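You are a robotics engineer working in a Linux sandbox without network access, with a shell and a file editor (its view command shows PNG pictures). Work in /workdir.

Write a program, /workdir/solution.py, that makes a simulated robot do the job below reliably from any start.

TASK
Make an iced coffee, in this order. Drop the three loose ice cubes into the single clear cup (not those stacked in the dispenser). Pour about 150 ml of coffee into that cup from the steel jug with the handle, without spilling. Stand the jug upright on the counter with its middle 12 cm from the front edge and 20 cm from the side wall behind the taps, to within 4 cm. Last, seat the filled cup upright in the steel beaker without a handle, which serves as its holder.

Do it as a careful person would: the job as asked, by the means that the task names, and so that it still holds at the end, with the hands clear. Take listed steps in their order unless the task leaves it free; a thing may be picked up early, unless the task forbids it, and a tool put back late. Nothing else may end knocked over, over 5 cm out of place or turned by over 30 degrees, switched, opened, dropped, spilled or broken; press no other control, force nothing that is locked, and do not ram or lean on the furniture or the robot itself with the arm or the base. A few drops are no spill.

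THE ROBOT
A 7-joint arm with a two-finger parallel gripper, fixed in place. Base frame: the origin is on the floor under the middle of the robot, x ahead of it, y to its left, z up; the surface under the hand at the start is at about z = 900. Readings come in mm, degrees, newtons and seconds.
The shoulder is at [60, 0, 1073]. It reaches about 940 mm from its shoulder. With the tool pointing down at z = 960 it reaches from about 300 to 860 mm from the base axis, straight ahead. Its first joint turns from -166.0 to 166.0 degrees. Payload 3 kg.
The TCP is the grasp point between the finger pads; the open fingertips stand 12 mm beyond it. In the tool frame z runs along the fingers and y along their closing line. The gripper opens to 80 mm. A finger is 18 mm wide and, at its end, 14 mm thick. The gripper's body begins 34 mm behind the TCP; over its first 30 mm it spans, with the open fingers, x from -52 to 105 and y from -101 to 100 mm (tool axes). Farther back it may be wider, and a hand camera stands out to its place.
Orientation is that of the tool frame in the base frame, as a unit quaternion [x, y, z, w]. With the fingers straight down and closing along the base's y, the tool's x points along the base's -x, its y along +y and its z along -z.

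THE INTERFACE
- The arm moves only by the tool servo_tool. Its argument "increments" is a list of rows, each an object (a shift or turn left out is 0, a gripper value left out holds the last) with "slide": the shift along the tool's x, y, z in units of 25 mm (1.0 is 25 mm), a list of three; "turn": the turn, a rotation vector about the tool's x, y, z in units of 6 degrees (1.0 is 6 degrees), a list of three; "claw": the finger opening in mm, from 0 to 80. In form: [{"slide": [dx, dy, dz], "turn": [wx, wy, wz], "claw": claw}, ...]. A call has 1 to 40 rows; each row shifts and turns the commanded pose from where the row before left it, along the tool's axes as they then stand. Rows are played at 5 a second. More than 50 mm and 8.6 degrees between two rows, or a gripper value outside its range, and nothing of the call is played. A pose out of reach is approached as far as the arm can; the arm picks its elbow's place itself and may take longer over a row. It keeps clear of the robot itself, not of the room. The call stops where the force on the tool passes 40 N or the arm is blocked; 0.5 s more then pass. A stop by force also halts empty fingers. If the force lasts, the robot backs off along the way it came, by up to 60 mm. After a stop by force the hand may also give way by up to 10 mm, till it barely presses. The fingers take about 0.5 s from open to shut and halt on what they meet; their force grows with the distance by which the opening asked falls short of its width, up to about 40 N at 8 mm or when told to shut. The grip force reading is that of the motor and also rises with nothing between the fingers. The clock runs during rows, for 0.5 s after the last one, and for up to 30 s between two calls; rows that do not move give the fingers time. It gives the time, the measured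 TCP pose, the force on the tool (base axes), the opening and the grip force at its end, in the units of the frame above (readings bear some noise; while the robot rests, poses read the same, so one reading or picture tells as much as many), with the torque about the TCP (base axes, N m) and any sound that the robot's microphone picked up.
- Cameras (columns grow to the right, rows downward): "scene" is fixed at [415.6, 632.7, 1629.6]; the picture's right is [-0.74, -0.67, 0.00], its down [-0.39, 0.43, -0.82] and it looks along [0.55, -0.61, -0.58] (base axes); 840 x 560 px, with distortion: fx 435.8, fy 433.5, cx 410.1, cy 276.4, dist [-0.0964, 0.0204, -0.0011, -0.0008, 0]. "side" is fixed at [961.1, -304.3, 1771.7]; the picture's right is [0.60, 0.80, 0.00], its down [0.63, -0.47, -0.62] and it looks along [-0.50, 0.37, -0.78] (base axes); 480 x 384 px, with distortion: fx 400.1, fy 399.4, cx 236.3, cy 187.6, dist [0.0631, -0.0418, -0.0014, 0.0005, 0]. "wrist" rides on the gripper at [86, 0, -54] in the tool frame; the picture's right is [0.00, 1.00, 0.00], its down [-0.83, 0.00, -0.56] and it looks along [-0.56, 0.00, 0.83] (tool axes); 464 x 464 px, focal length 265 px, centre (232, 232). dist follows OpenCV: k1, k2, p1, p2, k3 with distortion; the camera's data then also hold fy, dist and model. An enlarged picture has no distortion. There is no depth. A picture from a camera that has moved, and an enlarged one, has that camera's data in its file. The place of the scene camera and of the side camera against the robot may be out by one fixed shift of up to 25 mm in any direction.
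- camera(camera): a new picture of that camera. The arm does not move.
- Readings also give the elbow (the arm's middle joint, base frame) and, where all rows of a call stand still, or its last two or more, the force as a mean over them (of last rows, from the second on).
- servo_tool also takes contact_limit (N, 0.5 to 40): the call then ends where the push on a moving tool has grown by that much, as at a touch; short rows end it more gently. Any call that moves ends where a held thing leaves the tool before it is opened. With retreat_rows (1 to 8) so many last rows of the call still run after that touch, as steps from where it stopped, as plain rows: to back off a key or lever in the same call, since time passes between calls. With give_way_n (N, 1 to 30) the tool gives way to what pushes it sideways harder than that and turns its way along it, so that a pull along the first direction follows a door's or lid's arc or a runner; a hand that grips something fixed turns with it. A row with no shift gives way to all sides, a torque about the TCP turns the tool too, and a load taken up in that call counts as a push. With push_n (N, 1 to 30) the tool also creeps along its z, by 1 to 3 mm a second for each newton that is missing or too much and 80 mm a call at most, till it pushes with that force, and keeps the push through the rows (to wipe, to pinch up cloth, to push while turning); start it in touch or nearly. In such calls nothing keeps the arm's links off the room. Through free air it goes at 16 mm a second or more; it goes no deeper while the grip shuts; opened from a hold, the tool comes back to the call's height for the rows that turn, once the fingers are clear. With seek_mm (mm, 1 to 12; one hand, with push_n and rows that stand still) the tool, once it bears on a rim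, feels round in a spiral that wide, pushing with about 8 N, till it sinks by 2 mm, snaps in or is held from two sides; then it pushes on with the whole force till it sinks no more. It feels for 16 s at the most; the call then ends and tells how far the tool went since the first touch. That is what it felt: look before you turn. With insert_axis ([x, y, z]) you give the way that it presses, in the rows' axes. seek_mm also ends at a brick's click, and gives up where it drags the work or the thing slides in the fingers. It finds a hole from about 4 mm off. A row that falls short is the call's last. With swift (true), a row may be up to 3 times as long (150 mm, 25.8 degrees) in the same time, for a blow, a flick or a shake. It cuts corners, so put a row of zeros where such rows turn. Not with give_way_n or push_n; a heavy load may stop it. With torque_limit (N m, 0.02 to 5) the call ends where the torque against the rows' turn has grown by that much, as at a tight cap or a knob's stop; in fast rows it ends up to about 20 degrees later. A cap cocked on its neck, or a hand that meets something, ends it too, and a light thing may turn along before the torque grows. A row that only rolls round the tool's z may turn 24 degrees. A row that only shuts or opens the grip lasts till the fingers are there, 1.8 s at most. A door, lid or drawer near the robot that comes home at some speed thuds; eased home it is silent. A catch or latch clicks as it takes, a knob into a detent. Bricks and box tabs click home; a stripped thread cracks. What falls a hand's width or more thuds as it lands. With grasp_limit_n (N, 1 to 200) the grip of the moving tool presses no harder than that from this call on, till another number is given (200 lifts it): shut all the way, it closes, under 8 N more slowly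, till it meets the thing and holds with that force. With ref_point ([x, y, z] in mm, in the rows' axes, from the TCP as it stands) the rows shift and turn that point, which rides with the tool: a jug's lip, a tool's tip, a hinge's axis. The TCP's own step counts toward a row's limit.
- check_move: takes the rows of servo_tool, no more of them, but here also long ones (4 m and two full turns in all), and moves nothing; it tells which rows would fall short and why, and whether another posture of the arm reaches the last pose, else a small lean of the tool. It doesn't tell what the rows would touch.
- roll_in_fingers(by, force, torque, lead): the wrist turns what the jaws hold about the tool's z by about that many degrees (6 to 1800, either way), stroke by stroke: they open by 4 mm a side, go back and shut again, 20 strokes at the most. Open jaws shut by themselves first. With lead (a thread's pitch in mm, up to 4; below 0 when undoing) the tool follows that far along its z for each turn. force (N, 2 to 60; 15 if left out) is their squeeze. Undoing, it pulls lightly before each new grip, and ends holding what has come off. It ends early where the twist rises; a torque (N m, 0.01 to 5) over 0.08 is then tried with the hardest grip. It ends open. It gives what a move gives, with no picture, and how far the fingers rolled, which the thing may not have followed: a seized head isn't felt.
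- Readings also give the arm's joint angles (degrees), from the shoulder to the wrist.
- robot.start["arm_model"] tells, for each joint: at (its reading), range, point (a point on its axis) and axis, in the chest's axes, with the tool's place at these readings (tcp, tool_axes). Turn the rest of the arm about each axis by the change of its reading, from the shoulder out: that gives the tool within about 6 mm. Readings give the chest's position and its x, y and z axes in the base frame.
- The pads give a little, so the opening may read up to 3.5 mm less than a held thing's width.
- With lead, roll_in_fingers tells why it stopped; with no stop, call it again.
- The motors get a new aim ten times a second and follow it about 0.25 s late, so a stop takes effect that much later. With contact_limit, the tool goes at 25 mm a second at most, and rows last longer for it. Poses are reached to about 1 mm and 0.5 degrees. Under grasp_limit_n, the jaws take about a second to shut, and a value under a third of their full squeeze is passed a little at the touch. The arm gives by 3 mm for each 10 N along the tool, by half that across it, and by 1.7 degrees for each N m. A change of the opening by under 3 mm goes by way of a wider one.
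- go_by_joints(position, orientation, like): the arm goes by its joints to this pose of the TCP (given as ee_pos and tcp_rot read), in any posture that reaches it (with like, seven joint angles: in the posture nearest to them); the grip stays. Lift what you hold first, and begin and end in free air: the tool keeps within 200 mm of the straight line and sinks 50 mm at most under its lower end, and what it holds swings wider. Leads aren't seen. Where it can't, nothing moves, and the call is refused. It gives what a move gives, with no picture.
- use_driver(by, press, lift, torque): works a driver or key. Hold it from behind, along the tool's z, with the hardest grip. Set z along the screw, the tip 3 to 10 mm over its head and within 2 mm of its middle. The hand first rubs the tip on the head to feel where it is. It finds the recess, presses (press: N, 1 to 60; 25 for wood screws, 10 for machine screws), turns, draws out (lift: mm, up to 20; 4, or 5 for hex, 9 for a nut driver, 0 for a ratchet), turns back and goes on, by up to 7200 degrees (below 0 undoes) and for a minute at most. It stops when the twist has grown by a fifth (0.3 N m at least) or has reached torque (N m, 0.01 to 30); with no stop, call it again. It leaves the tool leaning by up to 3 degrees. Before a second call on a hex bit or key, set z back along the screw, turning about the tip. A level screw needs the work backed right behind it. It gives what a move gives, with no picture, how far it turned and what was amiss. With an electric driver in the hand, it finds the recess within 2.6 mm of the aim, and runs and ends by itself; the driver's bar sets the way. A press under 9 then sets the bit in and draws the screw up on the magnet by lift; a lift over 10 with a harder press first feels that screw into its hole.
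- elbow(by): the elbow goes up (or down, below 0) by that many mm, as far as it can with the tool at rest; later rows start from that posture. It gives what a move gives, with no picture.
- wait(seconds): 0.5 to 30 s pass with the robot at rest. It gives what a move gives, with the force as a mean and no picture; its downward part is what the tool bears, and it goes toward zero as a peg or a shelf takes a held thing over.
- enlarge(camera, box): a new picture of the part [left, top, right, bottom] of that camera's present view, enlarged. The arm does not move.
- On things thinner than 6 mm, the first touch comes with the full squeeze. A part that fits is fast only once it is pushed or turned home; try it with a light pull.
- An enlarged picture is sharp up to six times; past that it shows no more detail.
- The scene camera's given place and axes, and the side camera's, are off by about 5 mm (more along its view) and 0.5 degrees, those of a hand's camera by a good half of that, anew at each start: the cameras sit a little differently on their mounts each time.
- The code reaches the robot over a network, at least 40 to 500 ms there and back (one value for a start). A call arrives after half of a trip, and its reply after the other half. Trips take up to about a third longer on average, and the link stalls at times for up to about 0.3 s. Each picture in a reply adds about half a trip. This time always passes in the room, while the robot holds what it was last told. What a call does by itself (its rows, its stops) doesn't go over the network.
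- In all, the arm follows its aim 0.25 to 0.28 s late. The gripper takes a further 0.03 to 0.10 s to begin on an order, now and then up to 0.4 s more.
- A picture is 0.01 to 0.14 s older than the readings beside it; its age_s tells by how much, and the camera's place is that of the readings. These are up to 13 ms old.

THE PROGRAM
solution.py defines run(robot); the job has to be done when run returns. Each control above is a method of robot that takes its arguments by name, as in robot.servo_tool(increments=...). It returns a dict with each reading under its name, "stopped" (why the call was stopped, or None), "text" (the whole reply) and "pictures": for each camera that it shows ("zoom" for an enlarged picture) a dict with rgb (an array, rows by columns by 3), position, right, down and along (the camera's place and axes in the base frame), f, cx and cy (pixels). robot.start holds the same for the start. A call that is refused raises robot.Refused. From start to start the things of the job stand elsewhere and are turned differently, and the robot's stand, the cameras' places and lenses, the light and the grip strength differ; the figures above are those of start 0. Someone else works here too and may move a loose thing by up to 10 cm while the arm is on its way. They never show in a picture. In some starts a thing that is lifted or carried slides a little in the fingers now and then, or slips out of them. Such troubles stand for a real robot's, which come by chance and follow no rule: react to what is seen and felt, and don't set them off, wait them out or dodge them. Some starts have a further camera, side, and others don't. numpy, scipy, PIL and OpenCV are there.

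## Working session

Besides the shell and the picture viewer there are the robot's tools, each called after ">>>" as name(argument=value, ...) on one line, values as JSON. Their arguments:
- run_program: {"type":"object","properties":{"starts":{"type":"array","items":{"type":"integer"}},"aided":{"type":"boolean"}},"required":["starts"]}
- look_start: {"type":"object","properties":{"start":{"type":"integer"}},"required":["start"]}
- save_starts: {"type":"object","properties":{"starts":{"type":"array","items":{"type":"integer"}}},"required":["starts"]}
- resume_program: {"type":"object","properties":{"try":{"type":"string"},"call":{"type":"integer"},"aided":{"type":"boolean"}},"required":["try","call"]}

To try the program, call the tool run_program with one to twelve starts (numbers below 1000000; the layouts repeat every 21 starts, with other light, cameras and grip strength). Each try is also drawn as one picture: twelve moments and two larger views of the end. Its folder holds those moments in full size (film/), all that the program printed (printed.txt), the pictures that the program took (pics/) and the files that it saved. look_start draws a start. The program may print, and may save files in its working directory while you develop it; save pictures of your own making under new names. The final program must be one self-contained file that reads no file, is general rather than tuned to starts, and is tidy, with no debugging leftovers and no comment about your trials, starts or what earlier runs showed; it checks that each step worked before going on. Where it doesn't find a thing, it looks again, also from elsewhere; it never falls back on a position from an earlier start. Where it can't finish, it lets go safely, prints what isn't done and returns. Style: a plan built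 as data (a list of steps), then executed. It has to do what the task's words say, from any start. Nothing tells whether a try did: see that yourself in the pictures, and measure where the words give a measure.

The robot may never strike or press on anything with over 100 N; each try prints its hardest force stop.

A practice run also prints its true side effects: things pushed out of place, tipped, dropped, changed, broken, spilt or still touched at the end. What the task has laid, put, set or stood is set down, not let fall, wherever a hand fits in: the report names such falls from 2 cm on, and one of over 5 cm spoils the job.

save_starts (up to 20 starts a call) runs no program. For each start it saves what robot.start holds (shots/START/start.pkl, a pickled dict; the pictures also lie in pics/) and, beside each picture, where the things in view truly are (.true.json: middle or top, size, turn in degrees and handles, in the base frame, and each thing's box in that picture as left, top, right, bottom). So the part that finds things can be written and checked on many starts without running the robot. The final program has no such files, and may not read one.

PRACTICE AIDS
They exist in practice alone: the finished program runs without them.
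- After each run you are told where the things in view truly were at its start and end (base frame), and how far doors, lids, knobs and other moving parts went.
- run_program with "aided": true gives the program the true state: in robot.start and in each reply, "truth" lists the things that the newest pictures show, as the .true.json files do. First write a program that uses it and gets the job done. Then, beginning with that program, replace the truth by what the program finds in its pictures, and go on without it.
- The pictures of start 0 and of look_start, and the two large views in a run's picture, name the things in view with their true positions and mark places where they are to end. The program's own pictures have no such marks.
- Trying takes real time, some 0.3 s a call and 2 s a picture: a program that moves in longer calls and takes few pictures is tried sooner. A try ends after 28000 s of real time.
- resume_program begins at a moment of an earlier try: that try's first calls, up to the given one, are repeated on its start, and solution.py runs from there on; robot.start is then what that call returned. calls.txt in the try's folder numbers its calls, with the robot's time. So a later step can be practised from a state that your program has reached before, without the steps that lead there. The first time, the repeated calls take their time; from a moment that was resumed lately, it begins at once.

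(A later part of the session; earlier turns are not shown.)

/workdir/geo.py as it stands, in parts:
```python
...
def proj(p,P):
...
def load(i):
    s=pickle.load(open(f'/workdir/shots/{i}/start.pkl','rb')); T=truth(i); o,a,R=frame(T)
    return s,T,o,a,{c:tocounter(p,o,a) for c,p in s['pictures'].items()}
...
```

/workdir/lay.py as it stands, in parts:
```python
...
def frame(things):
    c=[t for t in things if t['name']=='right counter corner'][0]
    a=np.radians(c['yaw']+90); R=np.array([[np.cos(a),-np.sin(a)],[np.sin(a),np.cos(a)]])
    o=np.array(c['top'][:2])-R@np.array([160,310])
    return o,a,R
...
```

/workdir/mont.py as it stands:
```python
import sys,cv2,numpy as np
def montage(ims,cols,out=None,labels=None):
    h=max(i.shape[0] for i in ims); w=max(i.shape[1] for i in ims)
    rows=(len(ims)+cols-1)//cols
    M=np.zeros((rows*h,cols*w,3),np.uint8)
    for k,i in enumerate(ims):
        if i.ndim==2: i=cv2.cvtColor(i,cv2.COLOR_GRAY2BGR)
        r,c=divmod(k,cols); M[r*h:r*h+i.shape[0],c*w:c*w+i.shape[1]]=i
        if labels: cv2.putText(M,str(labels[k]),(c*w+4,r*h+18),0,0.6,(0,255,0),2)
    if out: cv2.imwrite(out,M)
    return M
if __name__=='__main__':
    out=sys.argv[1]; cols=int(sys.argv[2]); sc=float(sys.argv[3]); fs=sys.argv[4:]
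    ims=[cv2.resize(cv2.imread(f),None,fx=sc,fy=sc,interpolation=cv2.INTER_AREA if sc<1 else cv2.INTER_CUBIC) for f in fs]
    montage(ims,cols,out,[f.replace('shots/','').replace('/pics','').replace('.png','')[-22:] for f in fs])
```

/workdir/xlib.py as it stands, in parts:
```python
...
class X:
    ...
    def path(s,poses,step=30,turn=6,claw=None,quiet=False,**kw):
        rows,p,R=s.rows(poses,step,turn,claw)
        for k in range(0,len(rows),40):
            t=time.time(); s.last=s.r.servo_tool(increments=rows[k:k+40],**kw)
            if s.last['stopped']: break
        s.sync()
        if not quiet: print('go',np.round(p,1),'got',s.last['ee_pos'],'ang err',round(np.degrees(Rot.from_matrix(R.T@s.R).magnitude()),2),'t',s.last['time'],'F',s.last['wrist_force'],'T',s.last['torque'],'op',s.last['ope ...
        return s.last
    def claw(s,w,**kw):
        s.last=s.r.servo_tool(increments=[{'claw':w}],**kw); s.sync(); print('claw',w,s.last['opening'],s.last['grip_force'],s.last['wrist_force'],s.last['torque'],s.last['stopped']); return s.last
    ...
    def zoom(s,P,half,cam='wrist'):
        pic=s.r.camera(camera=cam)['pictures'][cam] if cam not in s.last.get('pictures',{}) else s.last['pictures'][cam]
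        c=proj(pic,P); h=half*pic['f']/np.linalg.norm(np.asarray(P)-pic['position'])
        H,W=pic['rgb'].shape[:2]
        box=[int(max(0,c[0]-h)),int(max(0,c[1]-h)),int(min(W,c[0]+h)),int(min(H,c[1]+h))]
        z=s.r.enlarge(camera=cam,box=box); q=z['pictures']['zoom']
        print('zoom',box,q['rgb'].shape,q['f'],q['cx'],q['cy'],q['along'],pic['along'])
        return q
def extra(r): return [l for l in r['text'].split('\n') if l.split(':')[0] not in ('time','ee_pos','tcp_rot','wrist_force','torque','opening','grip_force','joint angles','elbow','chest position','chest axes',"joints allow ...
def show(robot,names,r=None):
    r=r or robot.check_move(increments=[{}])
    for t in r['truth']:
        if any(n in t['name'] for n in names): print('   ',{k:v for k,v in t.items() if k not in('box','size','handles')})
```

View /workdir/runs/008_start0/film.png

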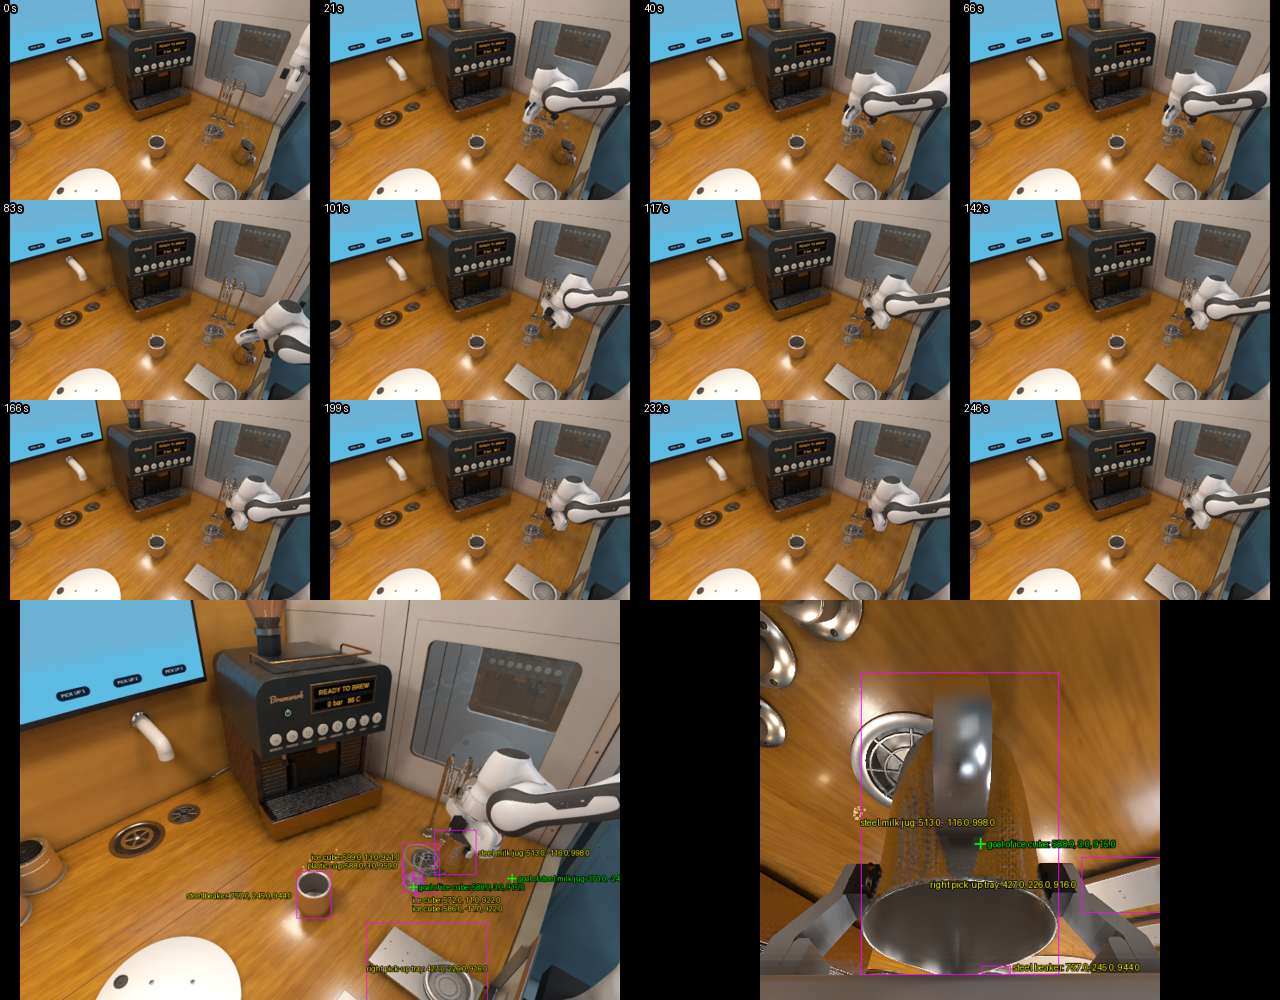

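```bash
mkdir -p /workdir/src; cd /workdir; cat > src/a_geometry.py <<'E'
"""Make an iced coffee: ice into the cup, coffee onto it, the jug to its place, the cup into its holder.

Lengths are in mm and angles in degrees. A pose is a 4 x 4 matrix; most functions take stacks of them.
The counter's frame has its origin on the worktop where the front edge meets the side wall, x toward
the back, y along the front edge and z up.
"""
import itertools
from dataclasses import dataclass, field

import cv2
import numpy as np
from scipy import ndimage
from scipy.optimize import least_squares, minimize
from scipy.sparse.csgraph import dijkstra
from scipy.spatial.distance import cdist
from scipy.spatial.transform import Rotation


class Trouble(Exception):
    """A step cannot be finished as it was begun."""


# ---------------------------------------------------------------- poses

def shift(x=0.0, y=0.0, z=0.0):
    x, y, z = np.broadcast_arrays(x, y, z)
    pose = np.tile(np.eye(4), x.shape + (1, 1))
    pose[..., :3, 3] = np.stack([x, y, z], -1)
    return pose


def at(point):
    return shift(*np.moveaxis(np.asarray(point, float), -1, 0))


def turn(axis, angle):
    angle = np.radians(angle)
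    i, j = {"x": (1, 2), "y": (2, 0), "z": (0, 1)}[axis]
    pose = np.tile(np.eye(4), np.shape(angle) + (1, 1))
    pose[..., i, i] = pose[..., j, j] = np.cos(angle)
    pose[..., j, i] = np.sin(angle)
    pose[..., i, j] = -np.sin(angle)
    return pose


def inverse(pose):
    return np.linalg.inv(pose)


def place(pose):
    return pose[..., :3, 3]


def apply(pose, points):
    """The points (..., n, 3), given in the pose's frame, in the frame above it."""
    return np.asarray(points) @ np.swapaxes(pose[..., :3, :3], -1, -2) + pose[..., None, :3, 3]


def length(vector):
    return np.linalg.norm(vector, axis=-1)


def heading(pose):
    return np.degrees(np.arctan2(pose[..., 1, 0], pose[..., 0, 0]))


def tilt(pose):
    return np.degrees(np.arccos(np.clip(pose[..., 2, 2], -1, 1)))


def wrap(angle, period=360):
    return (angle + period / 2) % period - period / 2


def turn_between(a, b):
    """The rotation vector (radians, outer axes) that turns pose a into pose b."""
    change = b[..., :3, :3] @ np.swapaxes(a[..., :3, :3], -1, -2)
    return Rotation.from_matrix(change.reshape(-1, 3, 3)).as_rotvec().reshape(change.shape[:-1])


def turned(vector):
    vector = np.asarray(vector, float)
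    pose = np.tile(np.eye(4), vector.shape[:-1] + (1, 1))
    pose[..., :3, :3] = Rotation.from_rotvec(vector.reshape(-1, 3)).as_matrix().reshape(vector.shape + (3,))
    return pose


def gap_between(a, b):
    """How far two poses are apart, in mm and in degrees."""
    return length(place(a) - place(b)), np.degrees(length(turn_between(a, b)))


def line(a, b, count):
    """Poses on the straight way from a to b, without a; the new axis comes before the matrices."""
    a, b = np.broadcast_arrays(a, b)
    share = np.arange(1, count + 1)[:, None] / count
    poses = turned(turn_between(a, b)[..., None, :] * share) @ a[..., None, :, :]
    poses[..., :3, 3] = place(a)[..., None, :] + (place(b) - place(a))[..., None, :] * share
    return poses


def grid(*values):
    """All combinations of the values, one flat array for each argument."""
    return np.array(list(itertools.product(*values)), float).T


def ring(radius, height, count):
    angle = np.arange(count) * 2 * np.pi / count
    return np.stack([radius * np.cos(angle), radius * np.sin(angle), np.full(count, float(height))], -1)


DOWN = turn("y", 180)

E
cat > src/b_arm.py <<'E'

# ---------------------------------------------------------------- the arm

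# Each joint: link length, twist and offset (modified Denavit-Hartenberg), its angle at reading 0, its sense.
JOINTS = [(0, 0, 0, 0, 1), (0, -90, 0, 0, 1), (0, 90, 316, 0, 1), (82.5, 90, 0, 0, -1),
          (-82.5, -90, 384, 0, 1), (0, 90, 0, 180, -1), (88, 90, 0, 45, 1)]
FLANGE_TO_TOOL = shift(z=207) @ turn("z", 135)
STRAIGHT_ELBOW = 31

# Balls (x, y, z, radius) that cover the links, by joint number, and the hand, in the tool's frame.
LINK_BALLS = {
    2: [(0, 0, -110, 62), (0, 0, -60, 56), (82, 20, 0, 58), (82, 60, 0, 56)],
    3: [(0, 0, 20, 58), (0, 0, 60, 56), (-82, 60, 0, 58), (-82, 100, 0, 60)],
    4: [(0, 0, -230, 60), (0, 35, -185, 54), (0, 75, -140, 40), (0, 85, -100, 38), (0, 88, -62, 40),
        (0, 50, 0, 58), (0, 82, 0, 56)],
    5: [(0, 0, 8, 56), (45, 12, 0, 52), (88, 38, 0, 52), (88, -5, 0, 49), (88, -40, 0, 47)],
    6: [(0, 0, 78, 48)],
}
HAND_BALLS = np.array(
    [(0, y, -53, 20) for y in np.linspace(-85, 85, 13)] + [(0, y, -79, 28) for y in np.linspace(-77, 77, 8)]
    + [(0, s * y, -116, r) for s in (-1, 1) for y, r in ((58, 30), (84, 22))]
    + [(-40, y, z, 17) for y in (-8, 8) for z in (-56, -80)]
    + [(97, 0, -70, 27), (72, 0, -82, 12), (50, 0, -92, 13)])
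FINGER_TIP = 12
CAMERA_IN_TOOL = shift(86, 0, -54) @ turn("y", -34.26) @ turn("z", 90)


def finger_balls(opening):
    return np.array([(0, s * (opening / 2 + y), z, r) for s in (-1, 1)
                     for y, z, r in ((7, 3, 9), (7, -8, 10), (16, -24, 12))])


class Arm:
    """Kinematics for stacks of joint angles."""

    def __init__(self, start):
        model = start["arm_model"]
        self.shoulder = np.add(start["chest position"], model["point"][0])
        self.low, self.high = np.array(model["range"], float).T
        self.low[3] = STRAIGHT_ELBOW
        self.links = [turn("x", twist) @ shift(reach, 0, offset) for reach, twist, offset, _, _ in JOINTS]
        self.links[0] = at(self.shoulder)
        self.zero, self.sense = np.array(JOINTS)[:, 3:].T

    def frames(self, joints):
        """The poses of the seven links and of the tool."""
        turns = turn("z", self.zero + self.sense * joints)
        frames = [np.eye(4)]
        for k, link in enumerate(self.links):
            frames.append(frames[-1] @ link @ turns[..., k, :, :])
        return frames[1:] + [frames[-1] @ FLANGE_TO_TOOL]

    def tool(self, joints):
        return self.frames(joints)[-1]

    def solve(self, joints, goal, rounds=3):
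        """Move the joints by as little as it takes to reach the goal; tell where that worked."""
        for count in range(rounds + 1):
            *links, tool = self.frames(joints)
            error = np.concatenate([(place(goal) - place(tool)) / 400, turn_between(tool, goal)], -1)
            if count == rounds:
                return joints, length(error) < 0.004
            axes = np.stack([link[..., :3, 2] for link in links], -2) * self.sense[:, None]
            levers = place(tool)[..., None, :] - np.stack([place(link) for link in links], -2)
            jacobian = np.concatenate([np.cross(axes, levers) / 400, axes], -1)
            square = np.swapaxes(jacobian, -1, -2) @ jacobian + 2e-4 * np.eye(6)
            step = np.degrees(jacobian @ np.linalg.solve(square, error[..., None]))[..., 0]
            step /= np.maximum(1, np.abs(step).max(-1, keepdims=True) / 25)
            joints = np.clip(joints + step, self.low, self.high)

    def postures(self, goals, swings=(-50, -25, 0, 25, 50)):
        """Postures for each goal, with the elbow swung to several sides: (index of the goal, joints)."""
        index, swing = grid(range(len(goals)), swings)
        index = index.astype(int)
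        goals = goals[index]
        away = place(goals) - 200 * goals[:, :3, 2] - self.shoulder
        joints = np.tile([0.0, -15, 0, 115, 0, 75, 0], (len(goals), 1))
        joints[:, 0] = np.degrees(np.arctan2(away[:, 1], away[:, 0])) + swing
        joints[:, 2] = -swing
        roll = heading(inverse(self.tool(joints)) @ goals)
        middle = (self.low[6] + self.high[6]) / 2
        joints[:, 6] = np.clip(middle + wrap(roll - middle), self.low[6] + 10, self.high[6] - 10)
        joints, reached = self.solve(joints, goals, 14)
        return index[reached], joints[reached]

    def follow(self, joints, paths):
        """The joints along each path (n, steps, 4, 4), and which paths the arm can follow smoothly."""
        joints = np.broadcast_to(joints, (len(paths), 7))
        trail = np.repeat(joints[:, None], paths.shape[1] + 1, 1)
        alive = np.arange(len(paths))
        for k in range(paths.shape[1]):
            if len(alive):
                moved, reached = self.solve(trail[alive, k], paths[alive, k])
                smooth = np.abs(moved - trail[alive, k]).max(-1) < 30
                trail[alive, k + 1] = moved
                alive = alive[reached & smooth]
        return trail[:, 1:], np.isin(np.arange(len(paths)), alive)

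    def strain(self, joints):
        """0 for an easy posture, about 1 for each joint at its end."""
        room = np.minimum(joints - self.low, self.high - joints)
        easy = np.array([20, 15, 20, 8, 20, 12, 20])
        return (np.clip(1 - room / easy, 0, 1) ** 2).sum(-1) + (joints[..., 2] / 150) ** 2

E
cat > src/c_world.py <<'E'

# ---------------------------------------------------------------- the workplace

COUNTER_HEIGHT = 900
JUG_GOAL = (120, 200)

# The fixed furniture in the counter's frame. Boxes: x, y and z ranges.
BOXES = [
    ((0, 1400), (-50, 0), (0, 1100)),           # side wall
    ((-440, -80), (-300, -140), (-900, 640)),   # order kiosk
    ((-400, -260), (-140, -40), (20, 100)),     # its shelf
    ((42, 56), (572, 1190), (0, 204)),          # frame of the pick-up hatches
    ((42, 74), (592, 1170), (0, 174)),          # its door guides
    ((70, 304), (606, 1136), (0, 19)),          # pick-up trays
    ((88, 192), (614, 1128), (0, 46)),          # their dishes
    ((-100, 1400), (-50, 2200), (1000, 1200)),  # roof
]
MACHINE = shift(685, 385) @ turn("z", -20)
MACHINE_BOXES = [((0, 550), (-222, 222), (0, 90)), ((125, 550), (-222, 222), (0, 300)),
                 ((34, 550), (-230, 230), (283, 560))]
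TAPS = [((274, 208), (316, 329)), ((334, 195), (334, 329)), ((394, 208), (351, 329))]  # foot, mouth
TAP_STEM, TAP_MOUTH, TAP_TUBE, TAP_FOOT = 270, 252, 7, 25
DRAIN, DRAIN_RADIUS = (333, 332), 57
# The robot's own column and the mast on its stand, in the base frame: middle, radius, top.
STAND = [((60, 0), 85, 1130), ((-160, 175), 35, 1700)]

# The loose things, in a frame at the middle of their foot. The jug's x points to its spout.
CUBE_SIDE, CUBE_HEIGHT = 20.5, 19
CUP_HEIGHT, CUP_RIM, CUP_FOOT, CUP_TAPER = 118, 44.3, 28.5, 6.6
BEAKER_HEIGHT, BEAKER_RADIUS, BEAKER_BORE = 88, 43.5, 37
JUG_HEIGHT, JUG_RIM, JUG_FOOT, JUG_LIP, JUG_MIDDLE = 110, 34, 43, 42.5, -19
# Upright cylinders (x, radius, bottom, top) that cover them as they stand ...
CYLINDERS = {
    "cube": [(0, 14, 0, 20)],
    "cup": [(0, 36, 0, 60), (0, 41, 60, 105), (0, 45, 105, 119)],
    "beaker": [(0, 44, 0, 89)],
    "jug": [(0, 43, 0, 60), (0, 38, 60, 111), (28, 15, 90, 111), (-50, 12, 30, 100), (-70, 12, 42, 92)],
}
# ... and balls that cover them as they are carried.
LOAD_BALLS = {
    "cube": np.array([(0, 0, 10, 12)]),
    "cup": np.array([(*p, r) for a, z, r in ((17, 12, 13), (20, 38, 15), (23, 68, 15), (31, 104, 14))
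                     for p in ring(a, z, 8)]),
    "jug": np.array([(*p, r) for a, z, r in ((31, 11, 13), (27, 36, 15), (22, 66, 16), (23, 98, 13))
                     for p in ring(a, z, 10)]
                    + [(35, 0, 103, 9), (-52, 0, 91, 10), (-68, 0, 82, 11), (-72, 0, 62, 11), (-58, 0, 44, 11)]),
}


@dataclass(eq=False)
class Thing:
    kind: str
    pose: np.ndarray


def outside(*excess):
    """The signed distance to a solid, from the amounts by which a point passes its bounds."""
    return np.sqrt(sum(np.maximum(e, 0) ** 2 for e in excess)) + np.minimum(np.maximum.reduce(excess), 0)


def box_distance(coordinates, ranges):
    return outside(*[np.abs(c - (a + b) / 2) - (b - a) / 2 for c, (a, b) in zip(coordinates, ranges)])


def cylinder_distance(coordinates, middle, radius, bottom, top):
    x, y, z = coordinates
    across = np.sqrt((x - float(middle[0])) ** 2 + (y - float(middle[1])) ** 2)
    return outside(across - radius, np.abs(z - (bottom + top) / 2) - (top - bottom) / 2)


def tap_distance(coordinates, foot, mouth):
    x, y, z = coordinates
    arch = float(length(np.subtract(mouth, foot))) / 2
    ex, ey = (mouth[0] - foot[0]) / arch / 2, (mouth[1] - foot[1]) / arch / 2
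    along = (x - foot[0]) * ex + (y - foot[1]) * ey - arch
    aside = (x - foot[0]) * ey - (y - foot[1]) * ex
    above = np.sqrt(along ** 2 + (z - TAP_STEM) ** 2) - arch
    below = np.minimum(np.abs(along + arch), np.sqrt((along - arch) ** 2 + np.maximum(TAP_MOUTH - z, 0) ** 2))
    tube = np.sqrt(np.where(z > TAP_STEM, above, below) ** 2 + aside ** 2) - TAP_TUBE
    return np.minimum.reduce([tube, cylinder_distance(coordinates, foot, TAP_FOOT, 0, 10),
                              cylinder_distance(coordinates, foot, 13, 0, 28)])


def coordinates_in(pose, points):
    return np.ascontiguousarray(apply(inverse(pose), points.reshape(-1, 3)).T, np.float32)


@dataclass
class World:
    """Where the counter and the loose things are, in the base frame."""
    counter: np.ndarray
    things: list = field(default_factory=list)

    def one(self, kind):
        return next((thing for thing in self.things if thing.kind == kind), None)

    def standing(self, x, y, angle=0.0):
        """The pose of something that stands at this place of the counter."""
        return self.counter @ shift(x, y) @ turn("z", angle)

    def on_counter(self, points):
        return apply(inverse(self.counter), np.reshape(points, (-1, 3))).reshape(np.shape(points))

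    def distance(self, points, without=(), worktop=True):
        """How far the points are from the furniture and from the loose things, but for those named."""
        here, machine = coordinates_in(self.counter, points), coordinates_in(self.counter @ MACHINE, points)
        parts = [box_distance(here, box) for box in BOXES] + [box_distance(machine, box) for box in MACHINE_BOXES]
        parts += [tap_distance(here, *tap) for tap in TAPS]
        if worktop:
            parts.append(outside(-here[0], here[2]))
        for thing in self.things:
            if thing not in without:
                for x, *size in CYLINDERS[thing.kind]:
                    parts.append(cylinder_distance(here, self.on_counter(place(thing.pose @ shift(x))), *size))
        return np.minimum.reduce(parts).reshape(points.shape[:-1])

    def clearance(self, poses, balls, without=(), worktop=True):
        """The least room round balls that ride with the poses."""
        flat = poses.reshape(-1, 4, 4)
        room = [(self.distance(apply(flat[k:k + 600], balls[:, :3]), without, worktop) - balls[:, 3]).min(-1)
                for k in range(0, len(flat), 600)]
        return np.concatenate(room + [[]]).reshape(poses.shape[:-2])

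    def arm_clearance(self, arm, joints):
        """The least room round the links, and between the moving parts and the robot's stand."""
        frames = arm.frames(joints)
        room = np.full(joints.shape[:-1], np.inf)
        for k, balls in [*LINK_BALLS.items(), (7, HAND_BALLS)]:
            balls = np.array(balls, float)
            if k < 7:
                room = np.minimum(room, self.clearance(frames[k], balls))
            points = np.moveaxis(apply(frames[k], balls[:, :3]), -1, 0)
            for middle, radius, top in STAND[k < 5:]:
                room = np.minimum(room, (cylinder_distance(points, middle, radius, 0, top) - balls[:, 3]).min(-1))
        return room

E
cat > lib.py <<'E'
import glob,types,sys
def source(upto='z'):
    return ''.join(open(f).read() for f in sorted(glob.glob('/workdir/src/*.py')) if f.split('/')[-1][0]<=upto)
def module(upto='z'):
    m=types.ModuleType('sol'); sys.modules['sol']=m; src=source(upto); open('/tmp/sol_built.py','w').write(src); exec(compile(src,'/tmp/sol_built.py','exec'),m.__dict__); return m
E
cat > t7.py <<'E'
from geo import *; from mont import montage; import lib,time
S=lib.module()
ims=[]
for i,c in ((1,'scene'),(7,'scene'),(4,'scene'),(6,'scene'),(13,'side'),(2,'side')):
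    s,T,o,a,C=load(i); arm=S.Arm(s); F=arm.frames(np.array(s['joint angles'])); p=s['pictures'][c]
    print(S.place(F[-1]).round(1),s['ee_pos'],(F[-1]@S.CAMERA_IN_TOOL)[:3].round(2).tolist() if i==1 else '')
    im=p['rgb'][...,::-1].copy()
    for k,b in [*S.LINK_BALLS.items(),(7,S.HAND_BALLS)]:
        b=np.array(b,float); P=S.apply(F[k],b[:,:3]); uv=proj(p,P); r=b[:,3]*p['f']/((P-p['position'])@p['along'])
        for x,rr in zip(uv,r):
            if np.isfinite(x).all(): cv2.circle(im,tuple(int(v) for v in x),int(abs(rr)),(0,255,0),1)
    ims.append(im)
montage(ims,3,'v/a.png')
w=S.World(S.shift(250,-440,900)); Q=np.random.uniform(-50,50,(5000,7))+[0,0,0,100,0,90,0]
t=time.time(); w.arm_clearance(arm,Q); w.clearance(arm.tool(Q),S.HAND_BALLS); print(time.time()-t)
t=time.time(); i,q=arm.postures(arm.tool(Q[:1000])); print(time.time()-t,len(set(i)))
E
python3 t7.py
```

```text
[ 505.5  119.2 1335.9] [505.8, 119.8, 1335.7] [[0.0, 0.83, 0.56, 419.51], [1.0, -0.0, -0.0, 119.36], [-0.0, 0.56, -0.83, 1389.87]]
[ 393.3  158.2 1329.2] [393.4, 157.4, 1328.8] 
[ 392.9  214.9 1290.2] [392.9, 214.9, 1290.1] 
[ 380.   339.7 1358.5] [379.7, 339.8, 1358.3] 
[ 431.2 -131.1 1256.8] [431.3, -130.8, 1256.2] 
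[ 450.8  133.8 1327.3] [450.8, 133.6, 1327.8] 
0.16336512565612793
0.41341543197631836 989
```

View /workdir/v/a.png

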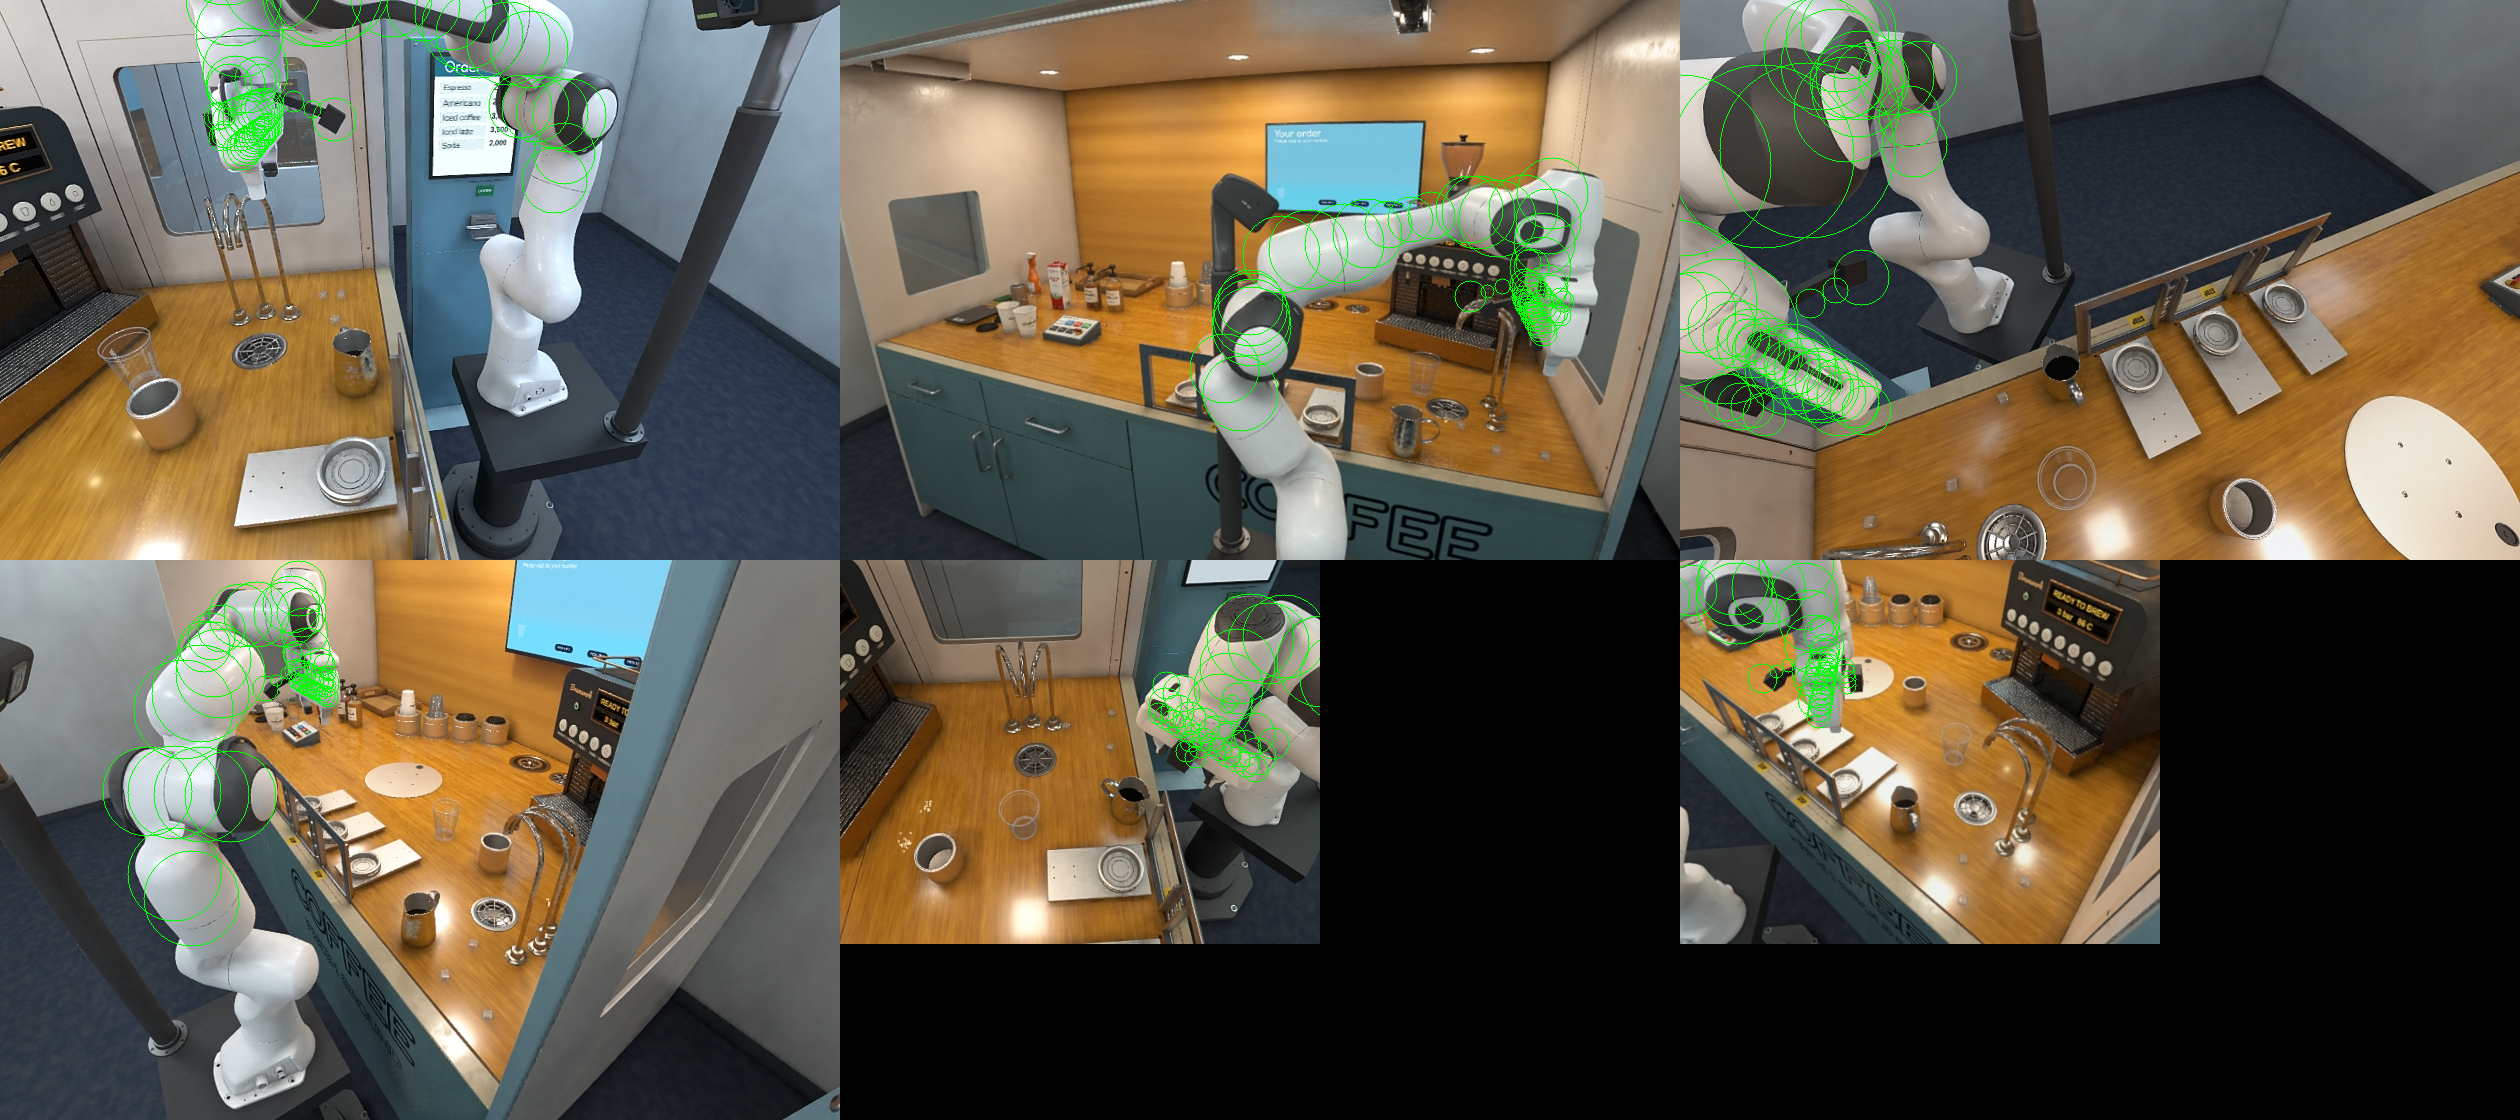

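```bash
cd /workdir; cat > solution.py <<'E'
import sys; sys.path.insert(0,'/workdir')
from xlib import *
import lib; S=lib.module()
def run(robot):
    x=X(robot); robot.camera(camera='scene')
    arm=S.Arm(pickle.load(open('/workdir/shots/0/start.pkl','rb')))
    cup=S.Thing('cup',S.shift(588,3,900)); w=S.World(S.shift(250,-440,900),[cup,S.Thing('beaker',S.shift(757,245,900))])
    def go(T,**k):
        x.path([(t[:3,3],t[:3,:3]) for t in T.reshape(-1,4,4)],**k)
        if x.last['stopped']: raise SystemExit(x.last['stopped'])
    J=S.shift(393,-18.7,900)@S.turn('z',-38); G=S.shift(z=86)@S.turn('y',-10)@S.DOWN
    go(S.shift(z=120)@J@G,claw=80,quiet=True); go(S.shift(z=55)@J@G,quiet=True)
    print('tare',robot.wait(seconds=4)['mean force'])
    go(J@G,step=10,contact_limit=6); x.claw(0,grasp_limit_n=200)
    go(S.shift(z=150)@J@G,step=10); r=robot.wait(seconds=4); print(r['mean force'],r['torque'])
    def pp(az,th,h,back): return cup.pose@S.turn('z',az)@S.shift(-back,0,118+h)@S.turn('y',th)@S.shift(-42.5,0,-110)
    best=[]
    for az in range(-180,180,15):
        K=[S.shift(z=150)@J,S.shift(z=0)@pp(az,0,140,70),pp(az,0,45,70),pp(az,30,30,35),pp(az,40,20,22),pp(az,76,18,20)]
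        P=np.concatenate([S.line(a,b,12) for a,b in zip(K[:-1],K[1:])])
        Q,ok=arm.follow(np.array(r['joint angles']),(P@G)[None])
        if ok[0]:
            c=(w.arm_clearance(arm,Q[0]).min(),w.clearance(P@G,S.HAND_BALLS,[cup]).min(),w.clearance(P,S.LOAD_BALLS['jug'],[cup]).min()); print(az,np.round(c),arm.strain(Q[0]).max().round(2)); best.append((min(c),az,P))
    _,az,P=max(best,key=lambda b:b[0]); print('az',az)
    go(P[:24]@G,step=15,turn=4); r=robot.wait(seconds=4); print(r['mean force']); show(robot,['jug'])
    go(P[24:48]@G,step=8,turn=2); C=np.array([588,3,1018.])
    for th in range(42,78,2):
        go(pp(az,th,18,20)@G,step=8,turn=1,quiet=True); r0=robot.wait(seconds=1); r=robot.wait(seconds=3); print(th,r0['mean force'][2],r['mean force'],r['torque'],extra(r)[1:],r['opening'],[(t['tilt'],{k:v for k,v in t.items() if k not in ('name','centre','size','yaw','tilt','foot_top_z','handles','box')}) for t in r['truth'] if 'jug' in t['name'] or 'cup' in t['name']])
        if th%8==2: x.zoom(C,110,'scene')
        if r['mean force'][2]>-2.7: break
    go(pp(az,30,30,35)@G,step=8,turn=3); go(pp(az,0,45,70)@G,step=10,turn=3); r=robot.wait(seconds=4); print(r['mean force']); show(robot,['jug','cup','ice']); x.zoom(C,110,'scene')
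E
```

```text
(no output)
```

>>> resume_program(try="007_start0", call=54, aided=true)

```text
start 0: the program ran to its end; ended at 240 s after 82 calls; force stops 0; side effects: milk jug is still touched; picture: runs/009_start0/film.png
truly, at the start (base frame, mm): ice cube middle [441.0, -262.0, 909.0], turned 87.0 degrees; plastic cup middle [589.0, 3.0, 959.0], turned 107.0 degrees; ice cube middle [469.0, -312.0, 909.0], turned 47.0 degrees; ice cube middle [427.0, -156.0, 909.0], turned -98.0 degrees; steel milk jug middle [378.0, -7.0, 955.0], turned 142.0 degrees; right counter corner top [410.0, -130.0, 900.0], turned -90.0 degrees; steel beaker middle [757.0, 245.0, 944.0], turned 81.0 degrees
truly, at the end (base frame, mm): ice cube middle [574.0, 12.0, 922.0], turned 64.0 degrees; plastic cup middle [590.0, 4.0, 959.0], turned 107.0 degrees; ice cube middle [588.0, -10.0, 922.0], turned -20.0 degrees; ice cube middle [601.0, 13.0, 921.0], turned -107.0 degrees; steel milk jug middle [472.0, -28.0, 1001.0], turned -166.0 degrees; right counter corner top [410.0, -130.0, 900.0], turned -90.0 degrees; steel beaker middle [757.0, 245.0, 944.0], turned 81.0 degrees; right pick-up tray middle [427.0, 226.0, 916.0], slid to 0.0 (shut 0.0, open 135.0)
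truly, parts that move: right pick-up tray slides from 0 (shut) to 135 (open) mm: 0 at the start, 0 to 0 on the way, 0 at the end
70.6 -160.7 [ 0.547  -0.6075 -0.576 ] [ 0.547  -0.6075 -0.576 ]
52 -4.44 [0.0, -0.14, -4.57] [0.01, -0.15, 0.01] [] 75.2 [(0, {}), (28, {})]
54 -4.51 [-0.05, 0.07, -4.66] [0.0, -0.14, 0.0] [] 75.2 [(0, {}), (29, {})]
56 -4.46 [-0.04, -0.01, -4.49] [0.04, -0.15, 0.01] [] 75.2 [(0, {}), (28, {})]
58 -4.47 [-0.02, 0.04, -4.55] [0.02, -0.14, -0.02] [] 75.2 [(0, {}), (28, {})]
zoom [510, 308, 617, 415] (564, 840, 3) 2189.5 -370.6 -160.7 [ 0.547  -0.6075 -0.576 ] [ 0.547  -0.6075 -0.576 ]
60 -4.5 [0.11, 0.05, -4.58] [0.03, -0.12, 0.02] [] 75.2 [(0, {}), (29, {})]
62 -4.52 [0.15, -0.09, -4.56] [0.03, -0.11, 0.0] [] 75.1 [(0, {}), (29, {})]
64 -4.58 [0.0, -0.05, -4.54] [0.02, -0.16, -0.04] [] 75.1 [(0, {}), (30, {})]
66 -4.46 [0.01, -0.02, -4.59] [0.03, -0.09, 0.0] [] 75.1 [(0, {}), (31, {})]
zoom [510, 308, 617, 415] (564, 840, 3) 2189.5 -370.6 -160.7 [ 0.547  -0.6075 -0.576 ] [ 0.547  -0.6075 -0.576 ]
68 -4.56 [-0.05, -0.03, -4.52] [0.06, -0.14, -0.02] [] 75.1 [(0, {}), (33, {})]
70 -4.49 [0.07, 0.02, -4.43] [0.04, -0.13, -0.01] [] 75.1 [(0, {}), (35, {})]
72 -4.86 [0.01, 0.17, -4.68] [0.02, -0.16, -0.01] [] 75.1 [(0, {}), (37, {})]
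74 -4.41 [-0.01, 0.0, -4.58] [0.05, -0.14, 0.01] [] 75.1 [(0, {}), (39, {})]
zoom [510, 308, 617, 415] (564, 840, 3) 2189.5 -370.6 -160.7 [ 0.547  -0.6075 -0.576 ] [ 0.547  -0.6075 -0.576 ]
76 -4.23 [-0.03, -0.06, -4.54] [0.06, -0.17, 0.0] [] 75.1 [(0, {}), (41, {})]
go [ 507.   -18.7 1048.5] got [507.3, -18.4, 1048.5] ang err 0.14 t 232.8 F [-0.1, -0.3, -4.0] T [0.0, -0.01, 0.0] op 75.1 39.6 q [-6.2, -4.1, 5.9, 124.2, -4.8, 79.3, -13.6] stop None []
go [ 479.3  -26.1 1039. ] got [478.2, -26.6, 1039.0] ang err 0.2 t 235.6 F [-0.3, 0.0, -4.7] T [-0.06, 0.06, -0.02] op 75.1 39.3 q [-6.9, -24.9, 2.4, 151.9, 6.1, 43.6, -23.7] stop None []
[-0.15, 0.01, -4.51]
    {'name': 'ice cube', 'centre': [574.0, 12.0, 922.0], 'yaw': 64.0, 'tilt': 90, 'foot_top_z': [912.0, 933.0]}
    {'name': 'plastic cup', 'centre': [590.0, 4.0, 959.0], 'yaw': 107.0, 'tilt': 0, 'foot_top_z': [900.0, 1018.0]}
    {'name': 'ice cube', 'centre': [588.0, -10.0, 922.0], 'yaw': -20.0, 'tilt': 90, 'foot_top_z': [912.0, 932.0]}
    {'name': 'ice cube', 'centre': [601.0, 13.0, 921.0], 'yaw': -107.0, 'tilt': 90, 'foot_top_z': [912.0, 931.0]}
    {'name': 'steel milk jug', 'centre': [472.0, -28.0, 1001.0], 'yaw': -166.0, 'tilt': 29, 'foot_top_z': [922.0, 1079.0]}
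zoom [510, 308, 617, 415] (564, 840, 3) 2189.5 -370.6 -160.7 [ 0.547  -0.6075 -0.576 ] [ 0.547  -0.6075 -0.576 ]
```

```bash
cd /workdir; cut -c1-170 runs/009_start0/printed.txt | grep -v '^zoom'; python3 mont.py v/a.png 3 0.7 runs/009_start0/pics/*zoom.png
```

```text
tare [-0.05, 0.1, -0.01]
go [393.  -18.7 986. ] got [392.7, -18.0, 986.4] ang err 0.18 t 85.7 F [0.4, -0.2, -0.3] T [0.01, 0.0, -0.03] op 79.9 0.0 q [-17.9, -38.5, 20.1, 168.8, 10.0, 40.3, 29.9] 
claw 0 75.2 40.2 [1.7, 1.3, 0.2] [-0.01, 0.06, -0.03] None
go [ 393.   -18.7 1136. ] got [394.1, -17.5, 1135.6] ang err 0.35 t 90.3 F [-0.4, 0.7, -3.7] T [0.0, -0.03, -0.01] op 75.2 39.9 q [-19.5, -48.6, 16.0, 151.8, 7.3, 67.2, 2
[0.02, 0.08, -4.48] [-0.01, -0.03, 0.0]
-90 [-55.  42.  41.] 0.66
-75 [-54.  25.  38.] 0.12
-60 [-59.  14.  44.] 0.09
-45 [-46.   5.  51.] 0.06
-30 [-16.   0.  51.] 0.04
-15 [-16.  -0.  51.] 0.02
0 [-15.   1.  51.] 0.01
15 [-14.  -9.  51.] 0.01
30 [-12. -24.  51.] 0.01
45 [-10. -30.  25.] 0.01
60 [-17. -32.  -2.] 0.01
75 [-48. -35. -12.] 0.01
90 [-50. -30. -12.] 0.01
105 [-40. -30. -13.] 0.01
120 [-20. -34. -11.] 0.01
135 [ -7. -32.  -4.] 0.01
az 15
go [ 479.3  -26.1 1039. ] got [479.3, -26.8, 1039.0] ang err 0.22 t 103.7 F [0.1, -0.1, -4.8] T [-0.01, 0.0, -0.04] op 75.2 39.7 q [-5.8, -24.7, 1.2, 151.8, 5.6, 43.4, -2
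[0.06, -0.02, -4.49]
    {'name': 'steel milk jug', 'centre': [462.0, -31.0, 1008.0], 'yaw': -166.0, 'tilt': 0, 'foot_top_z': [952.0, 1063.0]}
go [ 520.4  -15.1 1046.9] got [520.2, -14.9, 1047.1] ang err 0.29 t 116.1 F [-1.3, -0.4, -5.3] T [0.01, -0.12, 0.0] op 75.2 39.7 q [-5.7, 4.6, 7.2, 114.2, -7.5, 90.6, -11
42 -4.39 [-0.09, 0.04, -4.43] [0.01, -0.15, -0.01] [] 75.2 [(4, {}), (26, {})]
44 -4.51 [-0.11, -0.07, -4.49] [0.03, -0.08, 0.01] [] 75.2 [(3, {}), (26, {})]
46 -4.48 [-0.04, -0.01, -4.33] [0.03, -0.13, 0.03] [] 75.2 [(3, {}), (27, {})]
48 -4.5 [-0.14, 0.07, -4.6] [0.04, -0.1, 0.03] [] 75.2 [(1, {}), (28, {})]
50 -4.27 [-0.01, -0.18, -4.44] [0.02, -0.11, 0.03] [] 75.2 [(1, {}), (27, {})]
52 -4.44 [0.0, -0.14, -4.57] [0.01, -0.15, 0.01] [] 75.2 [(0, {}), (28, {})]
54 -4.51 [-0.05, 0.07, -4.66] [0.0, -0.14, 0.0] [] 75.2 [(0, {}), (29, {})]
56 -4.46 [-0.04, -0.01, -4.49] [0.04, -0.15, 0.01] [] 75.2 [(0, {}), (28, {})]
58 -4.47 [-0.02, 0.04, -4.55] [0.02, -0.14, -0.02] [] 75.2 [(0, {}), (28, {})]
60 -4.5 [0.11, 0.05, -4.58] [0.03, -0.12, 0.02] [] 75.2 [(0, {}), (29, {})]
62 -4.52 [0.15, -0.09, -4.56] [0.03, -0.11, 0.0] [] 75.1 [(0, {}), (29, {})]
64 -4.58 [0.0, -0.05, -4.54] [0.02, -0.16, -0.04] [] 75.1 [(0, {}), (30, {})]
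66 -4.46 [0.01, -0.02, -4.59] [0.03, -0.09, 0.0] [] 75.1 [(0, {}), (31, {})]
68 -4.56 [-0.05, -0.03, -4.52] [0.06, -0.14, -0.02] [] 75.1 [(0, {}), (33, {})]
70 -4.49 [0.07, 0.02, -4.43] [0.04, -0.13, -0.01] [] 75.1 [(0, {}), (35, {})]
72 -4.86 [0.01, 0.17, -4.68] [0.02, -0.16, -0.01] [] 75.1 [(0, {}), (37, {})]
74 -4.41 [-0.01, 0.0, -4.58] [0.05, -0.14, 0.01] [] 75.1 [(0, {}), (39, {})]
76 -4.23 [-0.03, -0.06, -4.54] [0.06, -0.17, 0.0] [] 75.1 [(0, {}), (41, {})]
go [ 507.   -18.7 1048.5] got [507.3, -18.4, 1048.5] ang err 0.14 t 232.8 F [-0.1, -0.3, -4.0] T [0.0, -0.01, 0.0] op 75.1 39.6 q [-6.2, -4.1, 5.9, 124.2, -4.8, 79.3, -13
go [ 479.3  -26.1 1039. ] got [478.2, -26.6, 1039.0] ang err 0.2 t 235.6 F [-0.3, 0.0, -4.7] T [-0.06, 0.06, -0.02] op 75.1 39.3 q [-6.9, -24.9, 2.4, 151.9, 6.1, 43.6, -2
[-0.15, 0.01, -4.51]
    {'name': 'ice cube', 'centre': [574.0, 12.0, 922.0], 'yaw': 64.0, 'tilt': 90, 'foot_top_z': [912.0, 933.0]}
    {'name': 'plastic cup', 'centre': [590.0, 4.0, 959.0], 'yaw': 107.0, 'tilt': 0, 'foot_top_z': [900.0, 1018.0]}
    {'name': 'ice cube', 'centre': [588.0, -10.0, 922.0], 'yaw': -20.0, 'tilt': 90, 'foot_top_z': [912.0, 932.0]}
    {'name': 'ice cube', 'centre': [601.0, 13.0, 921.0], 'yaw': -107.0, 'tilt': 90, 'foot_top_z': [912.0, 931.0]}
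    {'name': 'steel milk jug', 'centre': [472.0, -28.0, 1001.0], 'yaw': -166.0, 'tilt': 29, 'foot_top_z': [922.0, 1079.0]}
```

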